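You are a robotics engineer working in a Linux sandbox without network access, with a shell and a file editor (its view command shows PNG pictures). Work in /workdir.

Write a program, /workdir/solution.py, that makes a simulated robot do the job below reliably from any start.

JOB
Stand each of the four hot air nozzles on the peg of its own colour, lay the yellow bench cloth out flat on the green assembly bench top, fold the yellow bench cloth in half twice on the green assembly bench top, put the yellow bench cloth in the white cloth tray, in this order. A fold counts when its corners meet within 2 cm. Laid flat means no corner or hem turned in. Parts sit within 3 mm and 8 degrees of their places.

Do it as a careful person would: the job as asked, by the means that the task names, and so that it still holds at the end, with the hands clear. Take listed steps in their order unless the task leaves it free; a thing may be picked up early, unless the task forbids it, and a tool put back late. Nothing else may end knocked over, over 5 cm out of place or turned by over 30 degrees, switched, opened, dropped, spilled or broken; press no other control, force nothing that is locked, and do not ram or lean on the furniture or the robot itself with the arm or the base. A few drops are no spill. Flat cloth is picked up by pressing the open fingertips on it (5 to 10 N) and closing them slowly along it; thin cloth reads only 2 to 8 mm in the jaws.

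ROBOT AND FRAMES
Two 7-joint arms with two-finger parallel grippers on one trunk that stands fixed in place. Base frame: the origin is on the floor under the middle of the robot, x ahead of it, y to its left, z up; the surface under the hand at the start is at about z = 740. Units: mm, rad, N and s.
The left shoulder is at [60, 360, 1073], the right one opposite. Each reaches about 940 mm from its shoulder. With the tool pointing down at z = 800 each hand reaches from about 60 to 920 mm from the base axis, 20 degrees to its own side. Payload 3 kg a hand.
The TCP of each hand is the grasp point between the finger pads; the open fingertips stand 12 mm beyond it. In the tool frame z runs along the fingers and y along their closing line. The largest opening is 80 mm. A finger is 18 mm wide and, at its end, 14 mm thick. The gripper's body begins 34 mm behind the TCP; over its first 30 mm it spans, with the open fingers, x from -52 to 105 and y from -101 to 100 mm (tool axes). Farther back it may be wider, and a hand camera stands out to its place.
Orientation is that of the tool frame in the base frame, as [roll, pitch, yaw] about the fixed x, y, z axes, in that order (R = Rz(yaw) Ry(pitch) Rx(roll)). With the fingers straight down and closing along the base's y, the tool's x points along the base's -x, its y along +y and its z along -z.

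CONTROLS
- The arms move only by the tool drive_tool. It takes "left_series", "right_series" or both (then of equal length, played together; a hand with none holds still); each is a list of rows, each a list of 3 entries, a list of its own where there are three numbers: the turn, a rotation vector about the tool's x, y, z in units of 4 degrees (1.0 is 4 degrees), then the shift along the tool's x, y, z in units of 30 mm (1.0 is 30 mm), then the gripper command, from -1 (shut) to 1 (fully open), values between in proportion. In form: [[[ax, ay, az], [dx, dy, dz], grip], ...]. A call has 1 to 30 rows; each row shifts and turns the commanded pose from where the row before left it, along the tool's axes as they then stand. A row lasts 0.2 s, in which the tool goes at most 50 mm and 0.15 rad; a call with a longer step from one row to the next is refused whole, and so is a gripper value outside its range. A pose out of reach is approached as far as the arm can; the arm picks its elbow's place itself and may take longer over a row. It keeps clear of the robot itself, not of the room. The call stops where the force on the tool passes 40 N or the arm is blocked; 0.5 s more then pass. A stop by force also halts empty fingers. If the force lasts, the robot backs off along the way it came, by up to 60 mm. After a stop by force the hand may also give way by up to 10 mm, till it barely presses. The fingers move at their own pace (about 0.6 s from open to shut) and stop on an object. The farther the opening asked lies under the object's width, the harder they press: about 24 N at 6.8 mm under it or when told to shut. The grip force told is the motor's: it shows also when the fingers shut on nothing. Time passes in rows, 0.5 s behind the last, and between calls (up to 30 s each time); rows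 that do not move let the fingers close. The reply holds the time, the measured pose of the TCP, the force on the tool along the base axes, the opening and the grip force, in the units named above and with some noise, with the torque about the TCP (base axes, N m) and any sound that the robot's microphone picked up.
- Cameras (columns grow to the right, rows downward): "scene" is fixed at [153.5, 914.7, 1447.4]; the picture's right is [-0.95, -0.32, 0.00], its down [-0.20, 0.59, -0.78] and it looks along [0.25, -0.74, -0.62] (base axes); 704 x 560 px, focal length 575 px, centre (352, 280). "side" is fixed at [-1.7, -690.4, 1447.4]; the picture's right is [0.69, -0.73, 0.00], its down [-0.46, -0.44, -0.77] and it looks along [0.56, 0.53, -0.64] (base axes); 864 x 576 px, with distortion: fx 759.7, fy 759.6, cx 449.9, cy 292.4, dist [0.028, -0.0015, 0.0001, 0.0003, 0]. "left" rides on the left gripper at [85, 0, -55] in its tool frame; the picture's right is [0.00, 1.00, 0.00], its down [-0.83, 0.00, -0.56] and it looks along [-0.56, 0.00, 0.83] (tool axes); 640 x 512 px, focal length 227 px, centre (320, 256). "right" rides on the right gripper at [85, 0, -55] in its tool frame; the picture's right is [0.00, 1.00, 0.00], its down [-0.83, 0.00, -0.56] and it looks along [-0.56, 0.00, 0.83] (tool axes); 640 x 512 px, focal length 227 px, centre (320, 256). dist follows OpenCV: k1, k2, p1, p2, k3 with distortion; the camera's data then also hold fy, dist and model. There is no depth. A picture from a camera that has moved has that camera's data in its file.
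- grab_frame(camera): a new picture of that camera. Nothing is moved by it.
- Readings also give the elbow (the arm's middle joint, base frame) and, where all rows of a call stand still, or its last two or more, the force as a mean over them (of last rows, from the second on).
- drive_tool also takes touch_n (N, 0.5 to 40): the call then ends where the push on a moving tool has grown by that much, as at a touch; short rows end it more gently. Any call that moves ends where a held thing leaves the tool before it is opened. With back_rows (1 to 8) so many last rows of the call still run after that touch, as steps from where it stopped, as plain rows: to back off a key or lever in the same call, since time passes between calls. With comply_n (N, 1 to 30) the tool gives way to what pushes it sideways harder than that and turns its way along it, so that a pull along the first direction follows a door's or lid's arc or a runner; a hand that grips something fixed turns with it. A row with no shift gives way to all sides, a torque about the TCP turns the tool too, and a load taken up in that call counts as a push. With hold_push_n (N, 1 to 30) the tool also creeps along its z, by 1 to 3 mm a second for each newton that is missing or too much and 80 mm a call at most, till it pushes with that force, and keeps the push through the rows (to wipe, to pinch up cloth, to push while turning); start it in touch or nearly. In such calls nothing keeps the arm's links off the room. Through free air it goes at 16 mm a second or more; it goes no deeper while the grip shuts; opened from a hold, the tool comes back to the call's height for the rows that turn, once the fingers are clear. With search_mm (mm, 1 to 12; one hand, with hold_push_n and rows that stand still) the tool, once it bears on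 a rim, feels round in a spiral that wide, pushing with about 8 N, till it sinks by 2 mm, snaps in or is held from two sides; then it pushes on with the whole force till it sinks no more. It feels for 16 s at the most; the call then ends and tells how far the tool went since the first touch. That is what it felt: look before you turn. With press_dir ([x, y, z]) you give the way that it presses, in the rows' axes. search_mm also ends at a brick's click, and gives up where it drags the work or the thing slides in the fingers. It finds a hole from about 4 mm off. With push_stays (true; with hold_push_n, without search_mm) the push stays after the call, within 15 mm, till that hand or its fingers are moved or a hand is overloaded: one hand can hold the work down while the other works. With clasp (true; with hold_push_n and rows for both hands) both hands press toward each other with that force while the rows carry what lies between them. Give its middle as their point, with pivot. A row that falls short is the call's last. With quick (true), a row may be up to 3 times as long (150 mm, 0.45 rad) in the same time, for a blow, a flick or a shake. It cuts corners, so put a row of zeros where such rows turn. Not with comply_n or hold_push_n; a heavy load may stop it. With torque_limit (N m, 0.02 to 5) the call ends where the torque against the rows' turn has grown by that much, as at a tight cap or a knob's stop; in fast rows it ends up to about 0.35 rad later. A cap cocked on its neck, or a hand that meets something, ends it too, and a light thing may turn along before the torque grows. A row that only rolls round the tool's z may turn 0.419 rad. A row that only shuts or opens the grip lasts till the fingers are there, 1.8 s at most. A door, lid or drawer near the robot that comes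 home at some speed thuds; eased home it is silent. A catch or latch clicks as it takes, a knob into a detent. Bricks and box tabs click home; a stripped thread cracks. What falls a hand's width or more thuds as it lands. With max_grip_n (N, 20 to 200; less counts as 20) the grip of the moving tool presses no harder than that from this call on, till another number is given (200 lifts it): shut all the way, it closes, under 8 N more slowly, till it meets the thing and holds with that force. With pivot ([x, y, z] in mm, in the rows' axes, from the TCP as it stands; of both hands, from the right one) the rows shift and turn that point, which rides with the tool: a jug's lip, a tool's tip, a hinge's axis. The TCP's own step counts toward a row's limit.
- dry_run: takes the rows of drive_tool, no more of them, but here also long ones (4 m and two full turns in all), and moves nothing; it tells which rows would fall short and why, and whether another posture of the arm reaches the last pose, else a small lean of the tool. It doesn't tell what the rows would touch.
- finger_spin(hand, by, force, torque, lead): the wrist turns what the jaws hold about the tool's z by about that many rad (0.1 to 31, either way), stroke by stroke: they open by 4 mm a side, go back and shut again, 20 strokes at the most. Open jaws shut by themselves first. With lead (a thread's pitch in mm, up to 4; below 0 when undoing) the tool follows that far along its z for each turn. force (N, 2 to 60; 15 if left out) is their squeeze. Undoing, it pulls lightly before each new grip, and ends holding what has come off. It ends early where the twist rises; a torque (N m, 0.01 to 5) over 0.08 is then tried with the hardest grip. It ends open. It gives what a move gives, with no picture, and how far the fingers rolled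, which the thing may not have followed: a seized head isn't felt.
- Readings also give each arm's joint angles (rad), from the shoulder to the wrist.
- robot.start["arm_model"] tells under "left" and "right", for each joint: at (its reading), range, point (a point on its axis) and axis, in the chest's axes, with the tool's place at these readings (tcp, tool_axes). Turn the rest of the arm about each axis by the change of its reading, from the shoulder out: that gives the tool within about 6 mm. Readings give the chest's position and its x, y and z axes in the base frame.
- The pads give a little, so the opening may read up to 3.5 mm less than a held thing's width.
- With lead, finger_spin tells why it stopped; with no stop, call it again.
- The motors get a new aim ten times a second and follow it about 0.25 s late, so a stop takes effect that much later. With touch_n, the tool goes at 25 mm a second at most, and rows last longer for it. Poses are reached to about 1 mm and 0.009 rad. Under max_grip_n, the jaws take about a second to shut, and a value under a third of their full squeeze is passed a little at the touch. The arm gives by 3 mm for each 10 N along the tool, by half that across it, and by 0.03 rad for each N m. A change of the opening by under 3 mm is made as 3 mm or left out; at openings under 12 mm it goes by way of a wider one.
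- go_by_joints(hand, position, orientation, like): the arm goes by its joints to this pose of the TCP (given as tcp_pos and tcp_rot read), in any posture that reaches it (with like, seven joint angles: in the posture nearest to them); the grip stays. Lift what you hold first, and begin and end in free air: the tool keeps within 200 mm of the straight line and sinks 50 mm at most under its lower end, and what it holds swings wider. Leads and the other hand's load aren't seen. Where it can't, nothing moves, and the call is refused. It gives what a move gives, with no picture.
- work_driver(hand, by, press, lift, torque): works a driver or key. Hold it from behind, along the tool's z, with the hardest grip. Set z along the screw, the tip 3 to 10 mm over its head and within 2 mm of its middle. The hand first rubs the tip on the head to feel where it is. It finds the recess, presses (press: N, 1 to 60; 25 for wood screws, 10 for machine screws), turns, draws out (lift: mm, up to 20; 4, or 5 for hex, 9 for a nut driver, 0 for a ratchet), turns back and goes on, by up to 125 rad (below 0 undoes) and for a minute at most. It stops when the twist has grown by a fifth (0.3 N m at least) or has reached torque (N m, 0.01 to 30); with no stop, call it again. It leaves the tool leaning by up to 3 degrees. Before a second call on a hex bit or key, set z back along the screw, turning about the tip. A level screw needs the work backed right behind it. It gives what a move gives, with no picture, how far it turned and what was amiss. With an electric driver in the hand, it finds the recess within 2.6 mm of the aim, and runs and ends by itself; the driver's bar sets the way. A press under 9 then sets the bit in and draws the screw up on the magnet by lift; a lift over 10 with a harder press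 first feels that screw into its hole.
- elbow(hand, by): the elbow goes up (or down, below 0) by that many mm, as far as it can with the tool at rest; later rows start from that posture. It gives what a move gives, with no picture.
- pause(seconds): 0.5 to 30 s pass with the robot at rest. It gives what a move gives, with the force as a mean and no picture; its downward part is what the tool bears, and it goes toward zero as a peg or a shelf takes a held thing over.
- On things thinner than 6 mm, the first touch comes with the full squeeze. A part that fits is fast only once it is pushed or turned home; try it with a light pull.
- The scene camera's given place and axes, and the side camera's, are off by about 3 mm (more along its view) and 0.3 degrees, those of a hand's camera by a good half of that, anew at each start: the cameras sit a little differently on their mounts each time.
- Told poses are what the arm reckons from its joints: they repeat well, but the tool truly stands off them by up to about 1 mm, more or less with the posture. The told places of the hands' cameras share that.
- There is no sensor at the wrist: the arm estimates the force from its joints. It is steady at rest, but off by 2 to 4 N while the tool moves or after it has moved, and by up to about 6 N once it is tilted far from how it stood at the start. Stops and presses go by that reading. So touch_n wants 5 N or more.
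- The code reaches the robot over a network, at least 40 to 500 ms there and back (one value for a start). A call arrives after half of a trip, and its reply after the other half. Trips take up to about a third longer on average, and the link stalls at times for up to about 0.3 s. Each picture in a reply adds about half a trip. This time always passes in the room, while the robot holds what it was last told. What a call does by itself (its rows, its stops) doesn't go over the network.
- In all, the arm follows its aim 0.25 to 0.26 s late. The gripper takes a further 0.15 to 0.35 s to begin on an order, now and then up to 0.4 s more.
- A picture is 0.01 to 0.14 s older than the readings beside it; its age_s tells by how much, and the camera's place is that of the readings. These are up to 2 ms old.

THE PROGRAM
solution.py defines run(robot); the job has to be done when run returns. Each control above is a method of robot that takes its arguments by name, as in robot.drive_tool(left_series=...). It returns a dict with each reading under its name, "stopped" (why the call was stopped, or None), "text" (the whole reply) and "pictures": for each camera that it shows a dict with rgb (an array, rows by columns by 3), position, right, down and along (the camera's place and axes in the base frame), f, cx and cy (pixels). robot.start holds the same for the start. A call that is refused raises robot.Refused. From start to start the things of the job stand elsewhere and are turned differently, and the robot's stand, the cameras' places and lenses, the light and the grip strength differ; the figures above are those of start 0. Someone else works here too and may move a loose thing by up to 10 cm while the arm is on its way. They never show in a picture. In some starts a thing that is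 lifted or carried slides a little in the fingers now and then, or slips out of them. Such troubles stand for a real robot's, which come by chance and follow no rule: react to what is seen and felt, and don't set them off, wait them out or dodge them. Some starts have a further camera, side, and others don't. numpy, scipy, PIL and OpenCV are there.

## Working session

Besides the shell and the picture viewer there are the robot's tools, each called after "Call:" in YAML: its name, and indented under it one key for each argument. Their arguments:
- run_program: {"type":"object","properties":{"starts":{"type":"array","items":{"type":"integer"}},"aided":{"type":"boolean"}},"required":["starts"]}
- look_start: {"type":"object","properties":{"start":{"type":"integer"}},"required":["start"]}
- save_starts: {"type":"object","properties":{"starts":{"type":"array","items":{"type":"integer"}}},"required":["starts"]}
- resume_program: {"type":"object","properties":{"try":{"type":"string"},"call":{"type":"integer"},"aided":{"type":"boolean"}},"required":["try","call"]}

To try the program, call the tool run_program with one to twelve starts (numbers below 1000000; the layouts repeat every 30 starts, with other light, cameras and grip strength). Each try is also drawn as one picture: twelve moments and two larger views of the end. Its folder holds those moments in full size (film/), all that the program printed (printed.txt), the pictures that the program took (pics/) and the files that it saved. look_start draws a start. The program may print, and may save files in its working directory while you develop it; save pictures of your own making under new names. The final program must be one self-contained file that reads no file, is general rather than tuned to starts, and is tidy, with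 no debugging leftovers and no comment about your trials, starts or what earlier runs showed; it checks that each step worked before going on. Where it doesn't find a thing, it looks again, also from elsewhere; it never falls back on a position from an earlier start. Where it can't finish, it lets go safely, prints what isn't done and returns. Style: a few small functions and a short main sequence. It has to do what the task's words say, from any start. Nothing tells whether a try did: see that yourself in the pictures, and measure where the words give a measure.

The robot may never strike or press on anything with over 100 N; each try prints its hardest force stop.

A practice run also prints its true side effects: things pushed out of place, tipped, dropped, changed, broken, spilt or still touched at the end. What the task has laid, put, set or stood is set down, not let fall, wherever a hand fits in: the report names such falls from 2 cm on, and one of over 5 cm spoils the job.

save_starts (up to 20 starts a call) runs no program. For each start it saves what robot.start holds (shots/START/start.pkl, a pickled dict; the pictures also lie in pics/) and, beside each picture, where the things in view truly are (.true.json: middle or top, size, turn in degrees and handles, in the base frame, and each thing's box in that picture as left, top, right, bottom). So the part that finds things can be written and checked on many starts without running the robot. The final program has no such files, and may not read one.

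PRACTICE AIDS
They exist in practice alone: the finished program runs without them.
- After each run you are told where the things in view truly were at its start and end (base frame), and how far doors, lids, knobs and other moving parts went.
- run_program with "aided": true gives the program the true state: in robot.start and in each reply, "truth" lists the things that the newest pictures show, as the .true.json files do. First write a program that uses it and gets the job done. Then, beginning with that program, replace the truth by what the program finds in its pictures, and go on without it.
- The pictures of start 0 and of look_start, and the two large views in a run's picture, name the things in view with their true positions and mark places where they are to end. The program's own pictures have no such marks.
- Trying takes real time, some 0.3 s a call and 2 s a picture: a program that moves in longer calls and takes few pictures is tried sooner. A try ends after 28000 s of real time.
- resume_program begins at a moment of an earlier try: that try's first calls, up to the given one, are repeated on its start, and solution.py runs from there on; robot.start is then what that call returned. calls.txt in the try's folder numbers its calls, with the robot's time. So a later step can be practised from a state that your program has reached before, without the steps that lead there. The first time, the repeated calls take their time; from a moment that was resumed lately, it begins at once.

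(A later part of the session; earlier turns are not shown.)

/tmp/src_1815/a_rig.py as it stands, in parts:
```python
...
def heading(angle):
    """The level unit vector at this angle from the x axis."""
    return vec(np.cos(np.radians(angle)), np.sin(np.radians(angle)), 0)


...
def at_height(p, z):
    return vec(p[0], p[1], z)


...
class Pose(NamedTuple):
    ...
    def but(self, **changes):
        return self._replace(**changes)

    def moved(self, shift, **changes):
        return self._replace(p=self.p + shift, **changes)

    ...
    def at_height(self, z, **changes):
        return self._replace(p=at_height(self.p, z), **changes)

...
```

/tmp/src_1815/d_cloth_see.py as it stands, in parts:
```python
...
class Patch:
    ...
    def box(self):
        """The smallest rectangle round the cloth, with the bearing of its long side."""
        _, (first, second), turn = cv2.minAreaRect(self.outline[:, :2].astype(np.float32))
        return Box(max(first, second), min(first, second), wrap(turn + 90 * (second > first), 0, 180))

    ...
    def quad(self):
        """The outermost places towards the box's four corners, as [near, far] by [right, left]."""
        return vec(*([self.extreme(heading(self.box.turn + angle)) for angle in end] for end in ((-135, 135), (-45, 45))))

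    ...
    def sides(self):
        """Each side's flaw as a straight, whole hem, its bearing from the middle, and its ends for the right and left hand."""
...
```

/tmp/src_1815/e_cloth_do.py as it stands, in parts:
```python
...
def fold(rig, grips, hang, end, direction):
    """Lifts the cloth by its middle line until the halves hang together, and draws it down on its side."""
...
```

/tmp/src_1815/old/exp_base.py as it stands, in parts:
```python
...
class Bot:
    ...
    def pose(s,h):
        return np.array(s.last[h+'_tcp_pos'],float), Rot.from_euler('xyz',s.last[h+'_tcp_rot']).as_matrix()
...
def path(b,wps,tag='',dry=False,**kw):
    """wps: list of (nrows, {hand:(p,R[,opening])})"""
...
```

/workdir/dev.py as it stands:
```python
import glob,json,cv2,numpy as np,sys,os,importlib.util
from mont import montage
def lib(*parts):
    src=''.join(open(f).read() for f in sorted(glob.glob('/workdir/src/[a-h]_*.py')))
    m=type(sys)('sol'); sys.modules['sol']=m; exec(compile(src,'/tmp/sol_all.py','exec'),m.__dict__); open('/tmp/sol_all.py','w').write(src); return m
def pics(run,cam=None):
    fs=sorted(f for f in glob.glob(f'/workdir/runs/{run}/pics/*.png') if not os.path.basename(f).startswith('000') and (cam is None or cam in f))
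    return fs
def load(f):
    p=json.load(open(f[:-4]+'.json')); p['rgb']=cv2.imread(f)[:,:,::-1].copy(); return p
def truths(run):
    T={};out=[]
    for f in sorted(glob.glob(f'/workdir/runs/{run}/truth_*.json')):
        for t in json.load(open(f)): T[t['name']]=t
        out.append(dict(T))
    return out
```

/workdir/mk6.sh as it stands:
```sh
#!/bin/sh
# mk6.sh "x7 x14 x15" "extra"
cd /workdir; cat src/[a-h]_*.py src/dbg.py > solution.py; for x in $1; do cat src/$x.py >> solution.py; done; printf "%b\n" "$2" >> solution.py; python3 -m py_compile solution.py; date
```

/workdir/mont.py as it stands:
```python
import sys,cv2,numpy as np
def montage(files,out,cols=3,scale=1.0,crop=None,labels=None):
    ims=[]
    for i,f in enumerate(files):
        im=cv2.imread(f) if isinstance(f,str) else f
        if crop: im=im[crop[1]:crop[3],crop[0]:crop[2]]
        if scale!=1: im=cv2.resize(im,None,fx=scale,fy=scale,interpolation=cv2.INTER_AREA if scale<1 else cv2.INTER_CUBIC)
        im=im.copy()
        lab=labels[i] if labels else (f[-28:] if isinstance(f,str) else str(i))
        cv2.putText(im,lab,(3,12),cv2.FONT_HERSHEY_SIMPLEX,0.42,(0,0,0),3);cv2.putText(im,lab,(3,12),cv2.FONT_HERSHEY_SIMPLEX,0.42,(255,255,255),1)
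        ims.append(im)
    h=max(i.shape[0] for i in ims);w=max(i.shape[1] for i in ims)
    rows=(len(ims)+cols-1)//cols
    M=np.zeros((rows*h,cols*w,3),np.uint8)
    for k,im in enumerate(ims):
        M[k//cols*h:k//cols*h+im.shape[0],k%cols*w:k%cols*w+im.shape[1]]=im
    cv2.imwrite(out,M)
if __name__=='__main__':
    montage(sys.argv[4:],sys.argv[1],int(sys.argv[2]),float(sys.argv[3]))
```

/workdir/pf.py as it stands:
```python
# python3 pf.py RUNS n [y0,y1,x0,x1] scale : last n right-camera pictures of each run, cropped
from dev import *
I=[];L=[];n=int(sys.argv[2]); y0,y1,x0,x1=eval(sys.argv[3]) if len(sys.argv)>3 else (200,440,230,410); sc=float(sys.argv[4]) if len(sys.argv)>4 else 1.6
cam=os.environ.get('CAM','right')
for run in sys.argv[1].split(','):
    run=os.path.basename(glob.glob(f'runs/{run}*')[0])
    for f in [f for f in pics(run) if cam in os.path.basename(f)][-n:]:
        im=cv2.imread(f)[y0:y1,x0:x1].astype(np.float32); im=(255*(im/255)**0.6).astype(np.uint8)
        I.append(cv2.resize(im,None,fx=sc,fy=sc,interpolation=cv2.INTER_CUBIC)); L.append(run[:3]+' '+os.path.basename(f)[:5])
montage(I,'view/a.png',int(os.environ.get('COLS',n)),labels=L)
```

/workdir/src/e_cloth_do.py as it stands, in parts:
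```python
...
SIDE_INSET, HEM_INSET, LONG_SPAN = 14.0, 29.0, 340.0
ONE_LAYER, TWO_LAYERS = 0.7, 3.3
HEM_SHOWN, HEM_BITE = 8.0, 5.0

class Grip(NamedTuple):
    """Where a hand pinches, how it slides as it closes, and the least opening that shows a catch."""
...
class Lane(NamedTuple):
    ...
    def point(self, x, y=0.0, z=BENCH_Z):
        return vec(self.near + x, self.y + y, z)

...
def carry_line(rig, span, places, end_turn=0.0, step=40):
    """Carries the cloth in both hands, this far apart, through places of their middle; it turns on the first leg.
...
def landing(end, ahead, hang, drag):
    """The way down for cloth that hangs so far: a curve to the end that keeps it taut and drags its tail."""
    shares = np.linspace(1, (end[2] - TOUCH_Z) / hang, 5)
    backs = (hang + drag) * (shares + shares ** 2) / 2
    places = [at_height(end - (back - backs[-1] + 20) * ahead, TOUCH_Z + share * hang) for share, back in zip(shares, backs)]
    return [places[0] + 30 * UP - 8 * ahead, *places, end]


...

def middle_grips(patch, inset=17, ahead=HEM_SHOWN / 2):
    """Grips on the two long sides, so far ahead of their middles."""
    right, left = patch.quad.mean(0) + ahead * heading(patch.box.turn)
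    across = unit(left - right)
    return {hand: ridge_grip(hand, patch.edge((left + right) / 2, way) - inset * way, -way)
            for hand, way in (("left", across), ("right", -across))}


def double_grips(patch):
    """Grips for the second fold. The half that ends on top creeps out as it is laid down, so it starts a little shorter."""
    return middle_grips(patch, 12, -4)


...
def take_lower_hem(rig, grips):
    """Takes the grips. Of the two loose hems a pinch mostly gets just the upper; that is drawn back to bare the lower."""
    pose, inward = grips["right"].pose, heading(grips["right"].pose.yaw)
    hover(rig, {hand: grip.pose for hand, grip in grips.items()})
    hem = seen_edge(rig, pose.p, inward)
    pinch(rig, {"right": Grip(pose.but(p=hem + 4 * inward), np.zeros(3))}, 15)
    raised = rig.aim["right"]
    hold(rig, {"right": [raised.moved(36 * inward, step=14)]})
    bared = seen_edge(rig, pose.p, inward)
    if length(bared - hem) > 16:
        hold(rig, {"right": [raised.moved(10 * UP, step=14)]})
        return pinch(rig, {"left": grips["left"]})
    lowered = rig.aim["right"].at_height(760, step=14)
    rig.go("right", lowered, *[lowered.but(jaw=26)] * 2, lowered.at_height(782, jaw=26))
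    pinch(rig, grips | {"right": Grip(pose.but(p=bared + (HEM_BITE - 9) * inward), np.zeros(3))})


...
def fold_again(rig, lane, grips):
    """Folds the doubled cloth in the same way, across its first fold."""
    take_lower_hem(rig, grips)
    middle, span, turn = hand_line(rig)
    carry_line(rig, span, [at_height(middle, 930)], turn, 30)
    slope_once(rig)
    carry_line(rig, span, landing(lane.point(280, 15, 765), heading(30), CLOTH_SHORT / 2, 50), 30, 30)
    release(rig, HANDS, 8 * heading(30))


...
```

Call:
resume_program:
  try: "088_start3"
  call: 94
  aided: true

```text
start 3: the program ran to its end; ended at 245 s after 6 calls; force stops 0; side effects: none; picture: runs/134_start3/film.png
truly, at the start (base frame, mm): fine nozzle middle [532.0, -395.0, 769.0], turned 90.0 degrees; small nozzle middle [430.0, -433.0, 751.0], turned 159.0 degrees; medium nozzle middle [526.0, -256.0, 769.0], turned -178.0 degrees; wide nozzle middle [398.0, -306.0, 752.0], turned 128.0 degrees; yellow bench cloth middle [518.0, 77.0, 763.0], its own corners [[576.0, 89.0, 741.0], [587.0, 11.0, 757.0], [440.0, 18.0, 742.0], [519.0, 198.0, 741.0]], 16% lying open; green assembly bench top top [700.0, 60.0, 740.0], turned -90.0 degrees; white cloth tray top [596.0, 397.0, 744.0], turned 88.0 degrees; nozzle rack middle [585.0, -300.0, 760.0], turned -90.0 degrees; nozzle panel middle [535.0, -300.0, 744.0], turned -90.0 degrees; cloth tray middle [596.0, 397.0, 755.0], turned -92.0 degrees
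truly, at the end (base frame, mm): fine nozzle middle [532.0, -395.0, 769.0], turned 90.0 degrees; small nozzle middle [430.0, -433.0, 751.0], turned 159.0 degrees; medium nozzle middle [526.0, -256.0, 769.0], turned -178.0 degrees; wide nozzle middle [398.0, -306.0, 752.0], turned 128.0 degrees; yellow bench cloth middle [551.0, 44.0, 743.0], its own corners [[469.0, -113.0, 741.0], [726.0, 29.0, 743.0], [726.0, 23.0, 748.0], [481.0, -115.0, 743.0]], 51% lying open; green assembly bench top top [700.0, 60.0, 740.0], turned -90.0 degrees; white cloth tray top [596.0, 397.0, 744.0], turned 88.0 degrees; nozzle rack middle [585.0, -300.0, 760.0], turned -90.0 degrees; nozzle panel middle [535.0, -300.0, 744.0], turned -90.0 degrees; cloth tray middle [596.0, 397.0, 755.0], turned -92.0 degrees
real {}
edge -9.0 ~^^^^^^^^^^^^^^
  File "solution.py", line 970, in pinch
    hold(rig, {hand: [rig.aim[hand].moved(lift * UP, step=13)] for hand in grips})
    ~~~~^^^^^^^^^^^^^^^^^^^^^^^^^^^^^^^^^^^^^^^^^^^^^^^^^^^^^^^^^^^^^^^^^^^^^^^^^^
  File "solution.py", line 939, in hold
    raise Slipped
<run_path>.Slipped
```

```bash
cd /workdir; CAM=right COLS=4 python3 pf.py 134 4 100,440,150,490 1.2
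```

```text
(no output)
```

```bash
cd /workdir; cut -c1-260 runs/134_start3/log.txt | head -30; tail -12 runs/134_start3/calls.txt | cut -c1-300; echo; cut -c1-200 runs/132_start3/log.txt | head -16
```

```text
STEP fold_again t=230.1 #0
[   4] #1 t=233.8 drive  |l [497.3, 122.4, 780.4] F[0.1, -1.1, 1.7] o39.7 q[0.5, 0.4, -0.0, 2.4, 0.0, 0.3, -0.6] |r [589.4, -38.6, 779.2] F[0.4, 1.8, 0.5] o40.0 q[0.2, 0.7, 0.3, 1.9, -0.3, 0.6, -1.3] 
[   5] #2 pic right cloth [[468, -113, 741], [728, 32, 743], [730, 30, 748], [472, -116, 743]] 0.51
[   6] #3 t=234.7 drive  |r [593.9, -44.3, 780.8] F[-0.4, 2.0, 1.2] o40.0 q[0.2, 0.7, 0.3, 1.9, -0.3, 0.6, -1.3] 
[   8] #4 t=236.2 drive  |r [593.6, -43.7, 759.9] F[0.6, 1.3, 1.7] o40.0 q[0.2, 0.7, 0.3, 1.9, -0.4, 0.6, -1.3] 
[  25] #5 t=243.4 drive  |r [594.3, -43.4, 755.0] F[1.7, 0.8, 7.7] o1.4 q[0.3, 0.8, 0.3, 1.9, -0.4, 0.5, -1.3] 
[  28] #6 t=245.2 drive  |r [593.3, -43.4, 766.6] F[-0.1, 0.8, 0.4] o0.0 q[0.2, 0.7, 0.3, 1.9, -0.4, 0.6, -1.3] 
   NOTE p40:0
Traceback (most recent call last):
  File "solution.py", line 1438, in run
    try: experiment(rig,lane,patch)
         ~~~~~~~~~~^^^^^^^^^^^^^^^^
  File "solution.py", line 1467, in experiment
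    f,w=V[variant()]; print(f.__name__,w); f(rig,lane,patch,**w)
                                           ~^^^^^^^^^^^^^^^^^^^^
  File "solution.py", line 1479, in real
    fold_again(rig,lane,G); patch=find_cloth(rig,lane); rel('fold2',patch); print(patch.is_folded(2))
    ~~~~~~~~~~^^^^^^^^^^^^
  File "solution.py", line 1384, in g
    log(f"STEP {n} t={SPY.last['t']} #{SPY.n}",*[short(x) for x in a if isinstance(x,(str,int,float))]); return f(*a,**k)
                                                                                                                ~^^^^^^^^
  File "solution.py", line 1252, in fold_again
    take_lower_hem(rig, grips)
    ~~~~~~~~~~~~~~^^^^^^^^^^^^
  File "solution.py", line 1473, in g
    r=f(*a,**k)
  File "solution.py", line 1213, in take_lower_hem
    pinch(rig, {"right": Grip(pose.but(p=hem + 4 * inward), np.zeros(3))}, 15)
    ~~~~~^^^^^^^^^^^^^^^^^^^^^^^^^^^^^^^^^^^^^^^^^^^^^^^^^^^^^^^^^^^^^^^^^^^^^
  File "solution.py", line 1412, in pinch
89 215.8 s drive_tool
90 221.6 s drive_tool
91 224.3 s drive_tool
92 227.7 s drive_tool
93 230.0 s drive_tool
94 230.1 s grab_frame
95 233.8 s drive_tool
96 233.8 s grab_frame
97 234.7 s drive_tool
98 236.2 s drive_tool
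99 243.4 s drive_tool
100 245.2 s drive_tool

[   5] #1 t=234.4 drive  |l [500.8, 124.5, 780.3] F[-0.4, -1.3, 1.4] o39.7 q[0.5, 0.4, -0.0, 2.4, 0.0, 0.3, -0.6] |r [596.5, -43.9, 779.7] F[0.1, 1.9, 0.7] o40.0 q[0.2, 0.7, 0.3, 1.9, -0.3, 0.6, -1.4]
[   6] #2 pic right cloth [[468, -113, 741], [728, 32, 743], [730, 30, 748], [472, -116, 743]] 0.51
[   8] #3 t=235.9 drive  |r [596.2, -42.2, 760.1] F[0.5, 0.8, 1.0] o40.0 q[0.3, 0.7, 0.3, 1.9, -0.3, 0.6, -1.3] 
[  30] #4 t=242.7 drive  |r [597.5, -41.1, 754.9] F[0.9, 0.5, 7.2] o3.0 q[0.3, 0.8, 0.3, 1.9, -0.4, 0.6, -1.3] 
[  39] #5 t=246.3 drive  |r [594.2, -38.3, 776.7] F[-0.6, 1.0, 0.4] o40.0 q[0.3, 0.7, 0.3, 1.9, -0.3, 0.6, -1.3] 
[  40] #6 pic right cloth [[472, -113, 741], [726, 29, 744], [706, 4, 750], [499, -106, 745]] 0.49
[  44] #7 t=247.6 drive  |l [500.2, 124.0, 759.5] F[0.0, -1.2, 1.7] o39.7 q[0.5, 0.5, -0.0, 2.4, 0.0, 0.3, -0.6] |r [596.6, -43.4, 755.5] F[-0.1, 2.4, 1.1] o40.0 q[0.3, 0.8, 0.3, 1.9, -0.4, 0.6, -1.3]
[  45] #8 pic right cloth [[472, -113, 741], [726, 29, 744], [707, 4, 749], [498, -106, 745]] 0.5
[  71] #9 t=254.5 drive  |r [597.9, -43.3, 754.2] F[0.6, 0.9, 6.9] o2.7 q[0.3, 0.8, 0.3, 1.9, -0.4, 0.6, -1.3] 
[  81] #10 t=256.9 drive  |l [501.1, 123.4, 754.6] F[-0.3, -1.9, 5.1] o1.9 q[0.5, 0.5, 0.0, 2.3, 0.0, 0.3, -0.6] 
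[  83] #11 pic right cloth [[487, -109, 741], [714, 18, 744], [701, 4, 746], [503, -102, 743]] 0.45
[  86] #12 t=258.0 drive  |l [500.1, 123.9, 776.5] F[0.0, -1.7, -0.3] o1.9 q[0.5, 0.4, 0.0, 2.4, 0.0, 0.3, -0.6] |r [597.5, -43.4, 775.8] F[0.1, 2.2, -0.1] o2.7 q[0.2, 0.7, 0.3, 1.9, -0.3, 0.6, -1.3] 
[  87] #13 pic right cloth [[487, -109, 742], [710, 19, 744], [697, 4, 747], [503, -102, 744]] 0.45
[  94] #14 t=259.8 drive  |l [499.8, 123.1, 930.5] F[0.0, -1.8, -0.5] o1.9 q[0.5, 0.1, 0.0, 2.4, -0.0, 0.7, -0.5] |r [597.6, -44.2, 929.7] F[-0.1, 1.6, 0.0] o2.7 q[0.2, 0.4, 0.4, 1.9, -0.2, 0.8, -1.4]
[  95] #15 pic right cloth [[587, -44, 783], [610, -36, 784], [619, -17, 795], [577, -34, 792]] 0.1
[ 103] #16 t=261.5 drive  |l [508.0, 107.6, 1041.2] F[0.7, -1.1, -1.6] o1.9 q[0.5, -0.1, 0.0, 2.2, -0.0, 1.0, -0.5] |r [589.2, -29.2, 929.6] F[0.8, 1.4, 1.0] o2.7 q[0.2, 0.4, 0.4, 1.9, -0.2, 0.8, -1.4
```

```bash
cd /workdir; python3 - <<'EOF'
p='src/e_cloth_do.py'; s=open(p).read()
s=s.replace('Grip(pose.but(p=hem + 4 * inward), np.zeros(3))}, 15)','Grip(pose.but(p=hem + 7 * inward), 2 * inward, FULL_RIDGE)}, 15)')
s=s.replace('(HEM_BITE - 9) * inward), np.zeros(3))})','(HEM_BITE - 9) * inward), np.zeros(3), FULL_RIDGE)})')
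s=s.replace('ONE_LAYER, TWO_LAYERS = 0.7, 3.3','ONE_LAYER, FULL_RIDGE, TWO_LAYERS = 0.7, 1.8, 3.3')
open(p,'w').write(s)
EOF
rm -rf lock/*; ./mk6.sh "x7 x14 x21 x32 x45" "V=[(real,{})]"
```

```text
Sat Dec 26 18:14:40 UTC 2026
```

Call:
resume_program:
  try: "088_start3"
  call: 94
  aided: true

```text
start 3: the program ran to its end; ended at 263 s after 14 calls; force stops 0; side effects: bench cloth is still touched; picture: runs/135_start3/film.png
truly, at the start (base frame, mm): fine nozzle middle [532.0, -395.0, 769.0], turned 90.0 degrees; small nozzle middle [430.0, -433.0, 751.0], turned 159.0 degrees; medium nozzle middle [526.0, -256.0, 769.0], turned -178.0 degrees; wide nozzle middle [398.0, -306.0, 752.0], turned 128.0 degrees; yellow bench cloth middle [518.0, 77.0, 763.0], its own corners [[576.0, 89.0, 741.0], [587.0, 11.0, 757.0], [440.0, 18.0, 742.0], [519.0, 198.0, 741.0]], 16% lying open; green assembly bench top top [700.0, 60.0, 740.0], turned -90.0 degrees; white cloth tray top [596.0, 397.0, 744.0], turned 88.0 degrees; nozzle rack middle [585.0, -300.0, 760.0], turned -90.0 degrees; nozzle panel middle [535.0, -300.0, 744.0], turned -90.0 degrees; cloth tray middle [596.0, 397.0, 755.0], turned -92.0 degrees
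truly, at the end (base frame, mm): fine nozzle middle [532.0, -395.0, 769.0], turned 90.0 degrees; small nozzle middle [430.0, -433.0, 751.0], turned 159.0 degrees; medium nozzle middle [526.0, -256.0, 769.0], turned -178.0 degrees; wide nozzle middle [398.0, -306.0, 752.0], turned 128.0 degrees; yellow bench cloth middle [554.0, 38.0, 747.0], its own corners [[482.0, -111.0, 741.0], [712.0, 8.0, 743.0], [701.0, -17.0, 745.0], [533.0, -95.0, 743.0]], 46% lying open; green assembly bench top top [700.0, 60.0, 740.0], turned -90.0 degrees; white cloth tray top [596.0, 397.0, 744.0], turned 88.0 degrees; nozzle rack middle [585.0, -300.0, 760.0], turned -90.0 degrees; nozzle panel middle [535.0, -300.0, 744.0], turned -90.0 degrees; cloth tray middle [596.0, 397.0, 755.0], turned -92.0 degrees
real {}
edge -8.5 edge -4.0     ~~~^^^^^^^^
  File "solution.py", line 970, in pinch
    hold(rig, {hand: [rig.aim[hand].moved(lift * UP, step=13)] for hand in grips})
    ~~~~^^^^^^^^^^^^^^^^^^^^^^^^^^^^^^^^^^^^^^^^^^^^^^^^^^^^^^^^^^^^^^^^^^^^^^^^^^
  File "solution.py", line 939, in hold
    raise Slipped
<run_path>.Slipped
```

```bash
cd /workdir; grep NOTE runs/135*/log.txt; CAM=right COLS=4 python3 pf.py 135 4 100,440,150,490 1.2
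```

```text
   NOTE r1.9
   NOTE r1.9
   NOTE l1.4
```

```bash
cd /workdir; cut -c1-230 runs/135_start3/log.txt | head -22 | sed 's/q\[[^]]*\]//g'
```

```text
STEP fold_again t=230.1 #0
[   4] #1 t=233.8 drive  |l [497.4, 122.7, 779.9] F[-0.5, -1.2, 0.5] o39.7  |r [589.3, -38.3, 779.8] F[-0.1, 1.7, 0.2] o40.0  
[   5] #2 pic right cloth [[468, -113, 741], [728, 32, 743], [730, 30, 748], [472, -116, 743]] 0.51
[   6] #3 t=234.7 drive  |r [592.0, -41.6, 779.5] F[-0.9, 1.9, 1.1] o40.0  
[   8] #4 t=236.2 drive  |r [592.0, -40.5, 759.7] F[0.7, 1.0, 1.6] o40.0  
[  26] #5 t=243.4 drive  |r [592.5, -39.7, 755.4] F[1.7, -1.8, 6.5] o1.9  
   NOTE r1.9
[  29] #6 t=244.5 drive  |r [590.6, -38.5, 767.0] F[-0.2, -0.1, 0.4] o1.9  
[  32] #7 t=245.7 drive  |r [572.0, -7.9, 766.9] F[0.5, 0.6, 1.2] o1.9  
[  34] #8 pic right cloth [[472, -113, 742], [725, 28, 744], [710, 0, 748], [526, -97, 746]] 0.48
[  39] #9 t=248.5 drive  |r [572.2, -7.7, 782.2] F[0.6, 1.3, 0.9] o25.9  
[  41] #10 t=249.7 drive  |l [497.3, 121.3, 780.0] F[-0.4, -0.6, 0.8] o39.7  |r [594.4, -46.4, 780.6] F[0.8, 0.8, 0.4] o39.7  
[  43] #11 t=251.1 drive  |l [496.8, 122.3, 760.7] F[-0.1, -1.3, 1.7] o39.7  |r [595.9, -46.0, 759.6] F[0.9, 0.3, 2.2] o39.7  
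[  49] #12 t=254.0 drive  |r [595.8, -45.4, 754.0] F[0.4, 1.5, 7.7] o1.9  
   NOTE r1.9
[  67] #13 t=261.2 drive  |l [497.7, 120.7, 754.4] F[-2.4, 1.5, 7.4] o1.4  
   NOTE l1.4
[  72] #14 t=262.7 drive  |l [497.5, 120.6, 777.1] F[-0.6, -0.6, 0.7] o0.0  |r [595.5, -46.1, 775.8] F[0.0, 1.5, 0.0] o1.9  
Traceback (most recent call last):
  File "solution.py", line 1443, in run
    try: experiment(rig,lane,patch)
         ~~~~~~~~~~^^^^^^^^^^^^^^^^
```

View /workdir/view/a.png

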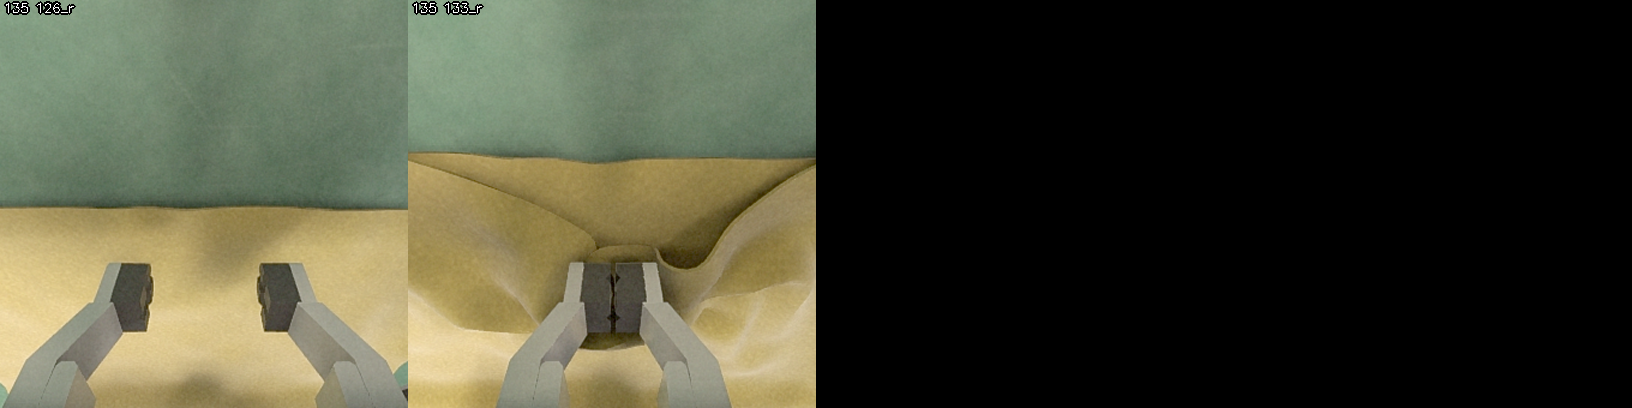

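```bash
cd /workdir; tail -32 runs/120_start3/solution.py | cut -c1-220; diff <(sed -n '/^def nip/,/^def lift_off/p' runs/120_start3/solution.py | head -30) <(sed -n '/^def nip/,/^def lift_off/p' /tmp/src_1815/e_cloth_do.py)
```

```text
    finally: log('   NOTE',f"{hand[0]}{rig.opening(hand)}"+'*'*(SPY.n-n-1))
def pinch(rig,grips): _pi(rig,grips)
STAGE=[0]
def corners(tag,t,m,rig):
    c=np.array(SPY.truth['yellow bench cloth']['own_corners'])
    log('   NOTE',tag+str(((c-at_height(m,740))@vec(heading(t),heading(t+90),UP).T).round().astype(int).tolist()))
def on_lower_hem(rig,grip,_f=on_lower_hem):
    g=_f(rig,grip); STAGE[0]=2; log('   NOTE',f"corr{(g.pose.p-grip.pose.p)@heading(g.pose.yaw):.1f} tilt{g.pose.tilt}")
    STAGE[1:]=[g.pose.yaw-90,g.pose.p+g.pose.axes@(9,0,12)]
    if AIDED: corners('at',*STAGE[1:],rig)
    return g
def nip(rig,hand,grip,_f=nip):
    if STAGE[0]==2 and hand=='right': rig.look('right')
    _f(rig,hand,grip)
    if STAGE[0]==2 and hand=='right':
        rig.look('right'); p=rig.measured('right'); log('   NOTE',f"off{(p.p+p.axes@(9,0,12)-STAGE[2])@heading(p.yaw):.1f} z{p.p[2]}")
        if AIDED: corners('got',*STAGE[1:],rig)
def release(rig,hands,*a,_f=release,**k):
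    if STAGE[0]==2: rig.look('right')
    _f(rig,hands,*a,**k); STAGE[0]=0
def find_cloth(rig,lane,_f=find_cloth):
    p=_f(rig,lane)
    if AIDED and p.share<0.3 and p.share>0.23: corners('c',wrap(p.box.turn+90,45,180),np.mean(SPY.truth['yellow bench cloth']['own_corners'],0),rig)
    return p
AIDED=True; FOLDS=[0]
def lay_flat(rig,lane,patch,_f=lay_flat):
    if FOLDS[0]>=MAXF: raise Trouble('enough')
    return _f(rig,lane,patch)
def fold_again(rig,lane,grips,_f=fold_again):
    FOLDS[0]+=1; _f(rig,lane,grips)
MAXF=1
CAP=420; NOZ=False
25,30d24
< def nip(rig,hand,grip,_f=nip):
<     n=SPY.n
<     try: _f(rig,hand,grip)
<     finally: log('   NOTE',f"{hand[0]}{rig.opening(hand)}"+'*'*(SPY.n-n-1))
< def pinch(rig,grips): _pi(rig,grips)
< STAGE=[0]
```

```bash
cd /workdir; diff <(sed '/development only/,$d' runs/111_start36/solution.py) <(sed '/development only/,$d' runs/120_start3/solution.py) | cut -c1-200; for r in 120_start22 120_start3 120_start7 111_start36; do echo $r; awk '/STEP fold_once/{f=1} f{print; n++} n>17{exit}' runs/$r/log.txt | sed 's/q\[[^]]*\]//g' | cut -c1-190; done
```

```text
861c861
<                   for tilt in (-20, -10, 0) if self.allows(hand, grip.pose.but(tilt=tilt))}
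---
>                   for tilt in grip.pose.tilt - vec(20, 10, 0) if self.allows(hand, grip.pose.but(tilt=tilt))}
1000c1000
< def carry_line(rig, span, places, end_turn=0.0, step=40):
---
> def carry_line(rig, span, places, end_turn=0.0, step=40, right_tilt=0.0):
1013c1013
<             paths[hand].append(eased(Pose(place, angle + yaws[hand], jaw=0, step=step), hand, lean))
---
>             paths[hand].append(eased(Pose(place, angle + yaws[hand], right_tilt * (hand == "right"), jaw=0, step=step), hand, lean))
1183c1183
< def middle_grips(patch, inset=17, ahead=1):
---
> def middle_grips(patch, inset=17, ahead=7.5):
1192,1194c1192,1202
<     """Grips for the second fold. The right hand is at the two loose hems and has to catch both."""
<     return {hand: Grip(grip.pose, np.zeros(3), TWO_LAYERS if hand == "right" else ONE_LAYER)
<             for hand, grip in middle_grips(patch, 12, 0).items()}
---
>     """Grips for the second fold. The right hand, at the two loose hems, leans so as to press on the lower one alone."""
>     return {hand: Grip(grip.pose.but(tilt=20 * (hand == "right")), np.zeros(3)) for hand, grip in middle_grips(patch, 12, 0).items()}
> 
> 
> def on_lower_hem(rig, grip, bite=3):
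>     """The right hand's grip, placed from close by so that its fingertips' edges come down just inside the outline."""
>     patch, inward = cloth_patch(rig.look("right")), heading(grip.pose.yaw)
>     if not patch:
>         raise Slipped
>     place = patch.edge(grip.pose.p + 15 * inward, -inward) + bite * inward
>     return grip._replace(pose=grip.pose.but(p=place - grip.pose.axes @ (9, 0, 12)))
1209,1210c1217,1219
<     carry_line(rig, span + 3, [at_height(middle, places[0][2])], turn, 30)
<     carry_line(rig, span + 3, places, wrap(direction, 0, 180), 30)
---
>     tilt = max(grips["right"].pose.tilt, 0)
>     carry_line(rig, span + 3, [at_height(middle, places[0][2])], turn, 30, tilt)
>     carry_line(rig, span + 3, places, wrap(direction, 0, 180), 30, tilt)
1219c1228,1229
<     fold(rig, grips, CLOTH_SHORT / 2, lane.point(280, 15, 765), 30)
---
>     rig.move({hand: [grip.pose.at_height(850, tilt=0)] for hand, grip in grips.items()})
>     fold(rig, grips | {"right": on_lower_hem(rig, grips["right"])}, CLOTH_SHORT / 2, lane.point(280, 15, 765), 30)
120_start22
STEP fold_once t=390.8 #143
[ 765] #144 t=395.2 drive  |l [608.9, 68.6, 780.0] F[0.7, -0.2, 0.6] o36.3  |r [608.2, -192.7, 780.6] F[0.3, 0.1, 0.1] o36.0  
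[ 767] #145 t=396.9 drive  |l [608.6, 68.3, 760.4] F[0.9, -0.4, -0.1] o36.3  |r [608.8, -192.1, 759.7] F[-0.5, 1.4, 0.0] o36.0  
[ 786] #146 t=404.5 drive  |r [609.1, -190.5, 754.2] F[-2.1, -0.9, 7.6] o3.8  
   NOTE r3.8
[ 799] #147 t=408.3 drive  |l [610.2, 66.8, 754.0] F[-0.2, 0.1, 7.0] o1.4  
   NOTE l1.4
[ 805] #148 t=410.0 drive  |l [608.7, 66.4, 774.9] F[-0.4, -0.9, -0.1] o1.4  |r [608.0, -190.2, 776.1] F[0.7, 1.6, -1.2] o1.9  
[ 816] #149 t=412.4 drive  |l [608.8, 68.0, 991.3] F[0.4, -3.4, -0.5] o1.4  |r [608.6, -192.6, 992.3] F[0.2, 2.6, -1.0] o1.9  
[ 843] #150 t=418.6 drive  |l [599.1, 73.3, 764.0] F[-1.5, -2.5, 0.0] o1.4  |r [375.5, -57.4, 765.6] F[0.6, 2.0, 0.7] o1.9  
[ 849] #151 t=421.0 drive  |l [595.8, 80.6, 864.0] F[-0.5, -0.8, -0.2] o40.5  |r [370.9, -50.5, 864.5] F[-1.2, 0.0, -0.5] o40.2  
[ 853] #152 t=425.0 drive  |r [470.6, -519.9, 999.3] F[0.0, 1.1, 1.2] o80.0  
[ 856] #153 t=427.6 drive  |l [560.0, -61.6, 1099.5] F[-0.1, -1.1, -0.2] o80.0  
[ 857] #154 pic left cloth [[440, -227, 741], [700, -89, 741], [708, -69, 746], [461, -223, 747]] 0.52
   SEE box [313.2, 212.0, 29.8] mid [527.6, -67.2] area 63318 blunt 7/8/11/2 flaw 108/105/126/121 L [307.8, 295.3] W [193.3, 190.7] []  meet [22, 22, 274, 291, 294, 311] 0.52
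STEP withdraw t=427.6 #154
[ 859] #155 t=429.8 drive  |l [560.3, -62.2, 979.8] F[0.3, -0.5, -0.1] o80.0  
[ 861] #156 t=431.5 drive  |r [470.2, -520.6, 979.8] F[0.9, 0.8, 1.2] o80.0  
120_start3
STEP fold_once t=357.3 #139
[ 791] #140 t=361.6 drive  |l [607.8, 187.7, 780.2] F[0.5, -0.5, -0.5] o35.6  |r [621.1, -72.0, 780.3] F[0.4, 1.2, 0.8] o35.9  
[ 794] #141 t=363.0 drive  |l [609.1, 187.0, 759.6] F[-1.0, -0.2, 1.9] o35.6  |r [621.0, -71.3, 760.0] F[-0.2, 1.2, 0.8] o35.9  
[ 805] #142 t=366.7 drive  |r [621.7, -69.3, 754.1] F[0.4, 0.6, 6.2] o2.4  
   NOTE r2.4
[ 816] #143 t=369.7 drive  |l [610.2, 186.1, 754.5] F[-1.0, 1.3, 7.5] o2.2  
   NOTE l2.2
[ 823] #144 t=370.7 drive  |l [609.4, 185.6, 777.4] F[0.0, -1.2, -1.0] o2.2  |r [620.7, -68.8, 776.3] F[-0.6, 0.8, -0.1] o2.4  
[ 834] #145 t=372.9 drive  |l [608.2, 187.6, 990.9] F[-0.8, -0.5, -0.4] o2.2  |r [621.3, -70.4, 991.3] F[1.1, 0.9, -0.3] o2.4  
[ 859] #146 t=379.0 drive  |l [619.2, 182.3, 764.3] F[0.5, -3.1, 1.7] o2.2  |r [396.9, 53.8, 763.5] F[-0.3, 0.5, 1.8] o2.4  
[ 864] #147 t=381.0 drive  |l [614.6, 190.9, 863.9] F[-0.2, -0.9, -1.1] o40.2  |r [392.7, 61.1, 863.3] F[-0.4, -0.1, -1.1] o40.5  
[ 868] #148 t=384.5 drive  |r [469.4, -520.5, 999.2] F[-0.4, 2.1, 1.1] o79.9  
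[ 870] #149 t=387.0 drive  |l [579.1, 48.7, 1100.1] F[-1.8, 0.0, 0.4] o79.9  
[ 872] #150 t=388.9 go_by  |l [580.7, 48.5, 1100.6] F[-0.7, -0.3, -0.6] o79.9  
[ 873] #151 pic left cloth [[735, 46, 748], [490, -103, 758], [473, -120, 741], [729, 28, 742]] 0.52
   SEE box [312.0, 212.2, 30.1] mid [552.5, 42.5] area 63609 blunt 3/0/9/10 flaw 112/95/127/121 L [307.1, 294.2] W [203.3, 188.5] []  meet [20, 29, 273, 287, 296, 310] 0.52
STEP take_diagonal t=388.9 #151
[ 878] #152 t=393.4 drive  |l [393.7, 35.4, 780.6] F[0.4, -0.6, 1.0] o35.9  
120_start7
STEP fold_once t=259.1 #95
[ 532] #96 t=263.3 drive  |l [613.3, 167.1, 780.3] F[-0.6, 1.4, 0.7] o36.0  |r [596.8, -92.7, 779.7] F[1.0, 0.9, 1.2] o36.0  
[ 534] #97 t=264.9 drive  |l [612.9, 166.8, 759.9] F[-0.7, 1.8, 0.9] o36.0  |r [596.9, -92.4, 760.8] F[1.9, 0.9, 0.9] o36.0  
[ 541] #98 t=268.4 drive  |r [597.9, -92.1, 753.6] F[-0.8, -2.0, 6.7] o0.0  
[ 546] #99 t=269.8 drive  |r [598.2, -92.3, 753.7] F[2.5, 0.1, 4.8] o35.4  
[ 555] #100 t=273.9 drive  |r [597.4, -91.0, 753.8] F[1.8, -1.0, 5.4] o2.6  
   NOTE r2.6**
[ 563] #101 t=277.4 drive  |l [613.9, 165.4, 754.2] F[-1.5, 4.0, 7.0] o1.7  
   NOTE l1.7
[ 567] #102 t=278.7 drive  |l [612.6, 164.2, 776.3] F[-1.2, 1.4, -0.4] o1.7  |r [597.1, -90.5, 778.1] F[0.2, 0.0, -0.3] o2.6  
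[ 574] #103 t=281.2 drive  |l [612.3, 165.7, 992.2] F[-0.8, 0.9, 0.2] o1.7  |r [596.9, -91.5, 992.1] F[0.5, 2.3, 0.1] o2.6  
[ 591] #104 t=287.6 drive  |l [620.8, 168.6, 764.4] F[-0.4, 0.2, 0.4] o1.7  |r [397.2, 39.3, 763.6] F[0.2, -0.6, 1.1] o2.6  
[ 596] #105 t=290.6 drive  |l [616.7, 175.6, 864.1] F[-1.1, 1.5, 0.1] o39.7  |r [393.1, 47.9, 863.2] F[-1.1, 1.0, 0.7] o40.6  
[ 599] #106 t=294.2 drive  |r [469.7, -519.0, 1001.5] F[0.3, 2.2, 0.5] o79.5  
[ 601] #107 t=296.9 drive  |l [581.5, 33.0, 1099.2] F[-1.2, 0.9, 0.1] o79.8  
[ 602] #108 pic left cloth [[484, -144, 741], [738, 8, 743], [725, 35, 745], [472, -118, 747]] 0.54
   SEE box [304.9, 228.8, 29.8] mid [556.4, 24.3] area 67348 blunt 4/0/6/4 flaw 86/76/120/123 L [297.7, 296.8] W [221.6, 213.2] []  meet [29, 30, 294, 296, 296, 300] 0.54
STEP take_diagonal t=296.9 #108
111_start36
STEP fold_once t=558.0 #252
[ 937] #253 t=562.3 drive  |l [623.7, 179.7, 779.9] F[0.9, -2.1, -1.8] o36.0  |r [624.2, -89.0, 780.8] F[0.0, -0.9, -0.3] o36.0  
[ 939] #254 t=563.9 drive  |l [623.4, 179.1, 760.0] F[0.9, -1.0, -1.4] o36.0  |r [623.1, -88.0, 759.9] F[-1.0, -0.8, 0.7] o36.0  
[ 950] #255 t=568.1 drive  |r [623.4, -86.5, 754.7] F[0.1, -3.7, 7.2] o2.5  
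   NOTE r2.5
[ 968] #256 t=575.5 drive  |l [624.3, 177.6, 753.6] F[-0.9, 1.0, 8.0] o2.8  
   NOTE l2.8
[ 972] #257 t=576.6 drive  |l [623.9, 177.0, 775.1] F[0.5, -1.9, -2.0] o2.8  |r [623.1, -86.1, 777.5] F[0.8, -0.8, -0.9] o2.5  
[ 981] #258 t=579.6 drive  |l [623.5, 178.3, 992.6] F[0.1, -1.8, -2.2] o2.8  |r [624.4, -86.7, 992.5] F[0.2, -0.3, -1.2] o2.5  
[1008] #259 t=585.8 drive  |l [623.7, 190.9, 764.4] F[1.8, -2.0, -0.6] o2.8  |r [393.9, 58.2, 764.3] F[1.5, 0.0, 0.6] o2.5  
[1014] #260 t=588.1 drive  |l [619.7, 196.9, 864.7] F[0.8, -2.7, -1.5] o39.8  |r [390.2, 66.2, 864.0] F[-0.6, -0.6, -1.1] o40.5  
[1018] #261 t=591.6 drive  |r [470.6, -518.2, 1002.1] F[0.1, -0.1, 0.2] o77.5  
[1020] #262 t=594.0 drive  |l [582.3, 52.2, 1101.0] F[1.1, -1.1, -2.3] o79.8  
[1022] #263 t=596.0 go_by  |l [582.0, 53.5, 1099.8] F[0.6, -2.0, -1.3] o79.8  
[1023] #264 pic left cloth [[473, -112, 741], [727, 36, 746], [732, 34, 751], [478, -115, 745]] 0.51
   SEE box [303.2, 212.9, 30.5] mid [553.1, 47.5] area 63732 blunt 4/0/4/0 flaw 90/92/117/123 L [295.3, 300.3] W [206.1, 209.2] [1]  meet [7, 7, 291, 294, 295, 297] 0.51
STEP fold_again t=596.0 #264
[1026] #265 t=599.9 drive  |l [505.5, 126.8, 779.9] F[0.1, -1.2, -1.0] o35.8  |r [600.2, -32.2, 779.9] F[0.0, -0.2, -0.3] o36.5  
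```

```bash
cd /workdir; python3 - <<'EOF'
p='src/e_cloth_do.py'; s=open(p).read()
def sub(a,b):
    global s
    assert s.count(a)==1,a
    s=s.replace(a,b)
sub('HEM_SHOWN, HEM_BITE = 8.0, 5.0','HEM_BITE, HEM_PULL, HEM_BACK = 5.0, 9.0, 32.0')
sub('def middle_grips(patch, inset=17, ahead=HEM_SHOWN / 2):\n    """Grips on the two long sides, so far ahead of their middles."""\n    right, left = patch.quad.mean(0) + ahead * heading(patch.box.turn)\n','def middle_grips(patch, inset=17):\n    """Grips on the middles of the two long sides."""\n    right, left = patch.quad.mean(0)\n')
sub('    """Grips for the second fold. The half that ends on top creeps out as it is laid down, so it starts a little shorter."""\n    return middle_grips(patch, 12, -4)','    return middle_grips(patch, 12)')
sub('raised.moved(36 * inward','raised.moved(HEM_BACK * inward')
sub('carry_line(rig, span, [at_height(middle, 930)], turn, 30)','carry_line(rig, span + HEM_PULL, [at_height(middle, 930)], turn, 30)')
sub('carry_line(rig, span, landing(lane.point(280, 15, 765)','carry_line(rig, span + HEM_PULL, landing(lane.point(280, 15, 765)')
open(p,'w').write(s)
EOF
rm -rf lock/*; ./mk6.sh "x7 x14 x21 x32 x45" "V=[(real,{})]"
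```

```text
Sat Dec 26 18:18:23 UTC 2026
```

Call:
resume_program:
  try: "088_start3"
  call: 94
  aided: true

```text
start 3: the program ran to its end; ended at 276 s after 23 calls; force stops 0; side effects: none; picture: runs/136_start3/film.png
truly, at the start (base frame, mm): fine nozzle middle [532.0, -395.0, 769.0], turned 90.0 degrees; small nozzle middle [430.0, -433.0, 751.0], turned 159.0 degrees; medium nozzle middle [526.0, -256.0, 769.0], turned -178.0 degrees; wide nozzle middle [398.0, -306.0, 752.0], turned 128.0 degrees; yellow bench cloth middle [518.0, 77.0, 763.0], its own corners [[576.0, 89.0, 741.0], [587.0, 11.0, 757.0], [440.0, 18.0, 742.0], [519.0, 198.0, 741.0]], 16% lying open; green assembly bench top top [700.0, 60.0, 740.0], turned -90.0 degrees; white cloth tray top [596.0, 397.0, 744.0], turned 88.0 degrees; nozzle rack middle [585.0, -300.0, 760.0], turned -90.0 degrees; nozzle panel middle [535.0, -300.0, 744.0], turned -90.0 degrees; cloth tray middle [596.0, 397.0, 755.0], turned -92.0 degrees
truly, at the end (base frame, mm): fine nozzle middle [532.0, -395.0, 769.0], turned 90.0 degrees; small nozzle middle [430.0, -433.0, 751.0], turned 159.0 degrees; medium nozzle middle [526.0, -256.0, 769.0], turned -178.0 degrees; wide nozzle middle [398.0, -306.0, 752.0], turned 128.0 degrees; yellow bench cloth middle [599.0, 44.0, 747.0], its own corners [[591.0, -83.0, 748.0], [595.0, -82.0, 741.0], [591.0, -68.0, 741.0], [578.0, -70.0, 746.0]], 26% lying open; green assembly bench top top [700.0, 60.0, 740.0], turned -90.0 degrees; white cloth tray top [596.0, 397.0, 744.0], turned 88.0 degrees; nozzle panel middle [535.0, -300.0, 744.0], turned -90.0 degrees; nozzle rack middle [585.0, -300.0, 760.0], turned -90.0 degrees
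real {}
edge -8.5 edge -4.0 take_ [[-131,-100,1],[129,-103,3],[111,-110,6],[-109,-106,4]] 1.9 1.9
slope [[-3,-100,43],[4,-102,43],[14,-86,45],[-15,-84,47]] 1.9 1.9
fold2 [213. 161. -58.] [[-2,-7,8],[2,-9,1],[6,5,1],[-6,11,6]] meet [8, 14, 15, 17, 18, 21]
True
```

```bash
cd /workdir; grep NOTE runs/136*/log.txt; cat > pl.py <<'EOF'
# python3 pl.py RUN n : last n right pics + last left pic zoomed
from dev import *
I=[];L=[]
for run in sys.argv[1].split(','):
    run=os.path.basename(glob.glob(f'runs/{run}*')[0]); n=int(sys.argv[2])
    P=pics(run)
    for f in [f for f in P if 'right' in os.path.basename(f)][-n:] if n else []:
        im=cv2.imread(f)[60:440,130:510].astype(np.float32); I.append((255*(im/255)**0.7).astype(np.uint8)); L.append(run[:3]+' '+os.path.basename(f)[:5])
    for f in [f for f in P if 'left' in os.path.basename(f)][-int(os.environ.get('NL',1)):]:
        im=cv2.imread(f); m=(im[...,2].astype(int)-im[...,0]>50); m[380:]=0; ys,xs=np.nonzero(m); cy,cx=int(np.median(ys)),int(np.median(xs)); r=95
        im=im[max(cy-r,0):cy+r,cx-r:cx+r]; I.append(cv2.resize(im,(380,380),interpolation=cv2.INTER_CUBIC)); L.append(run[:3]+' '+os.path.basename(f)[:5])
montage(I,'view/a.png',int(os.environ.get('COLS',4)),labels=L)
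EOF
python3 pl.py 136 3
```

```text
   NOTE r2.4
   NOTE r1.9
   NOTE l1.9
```

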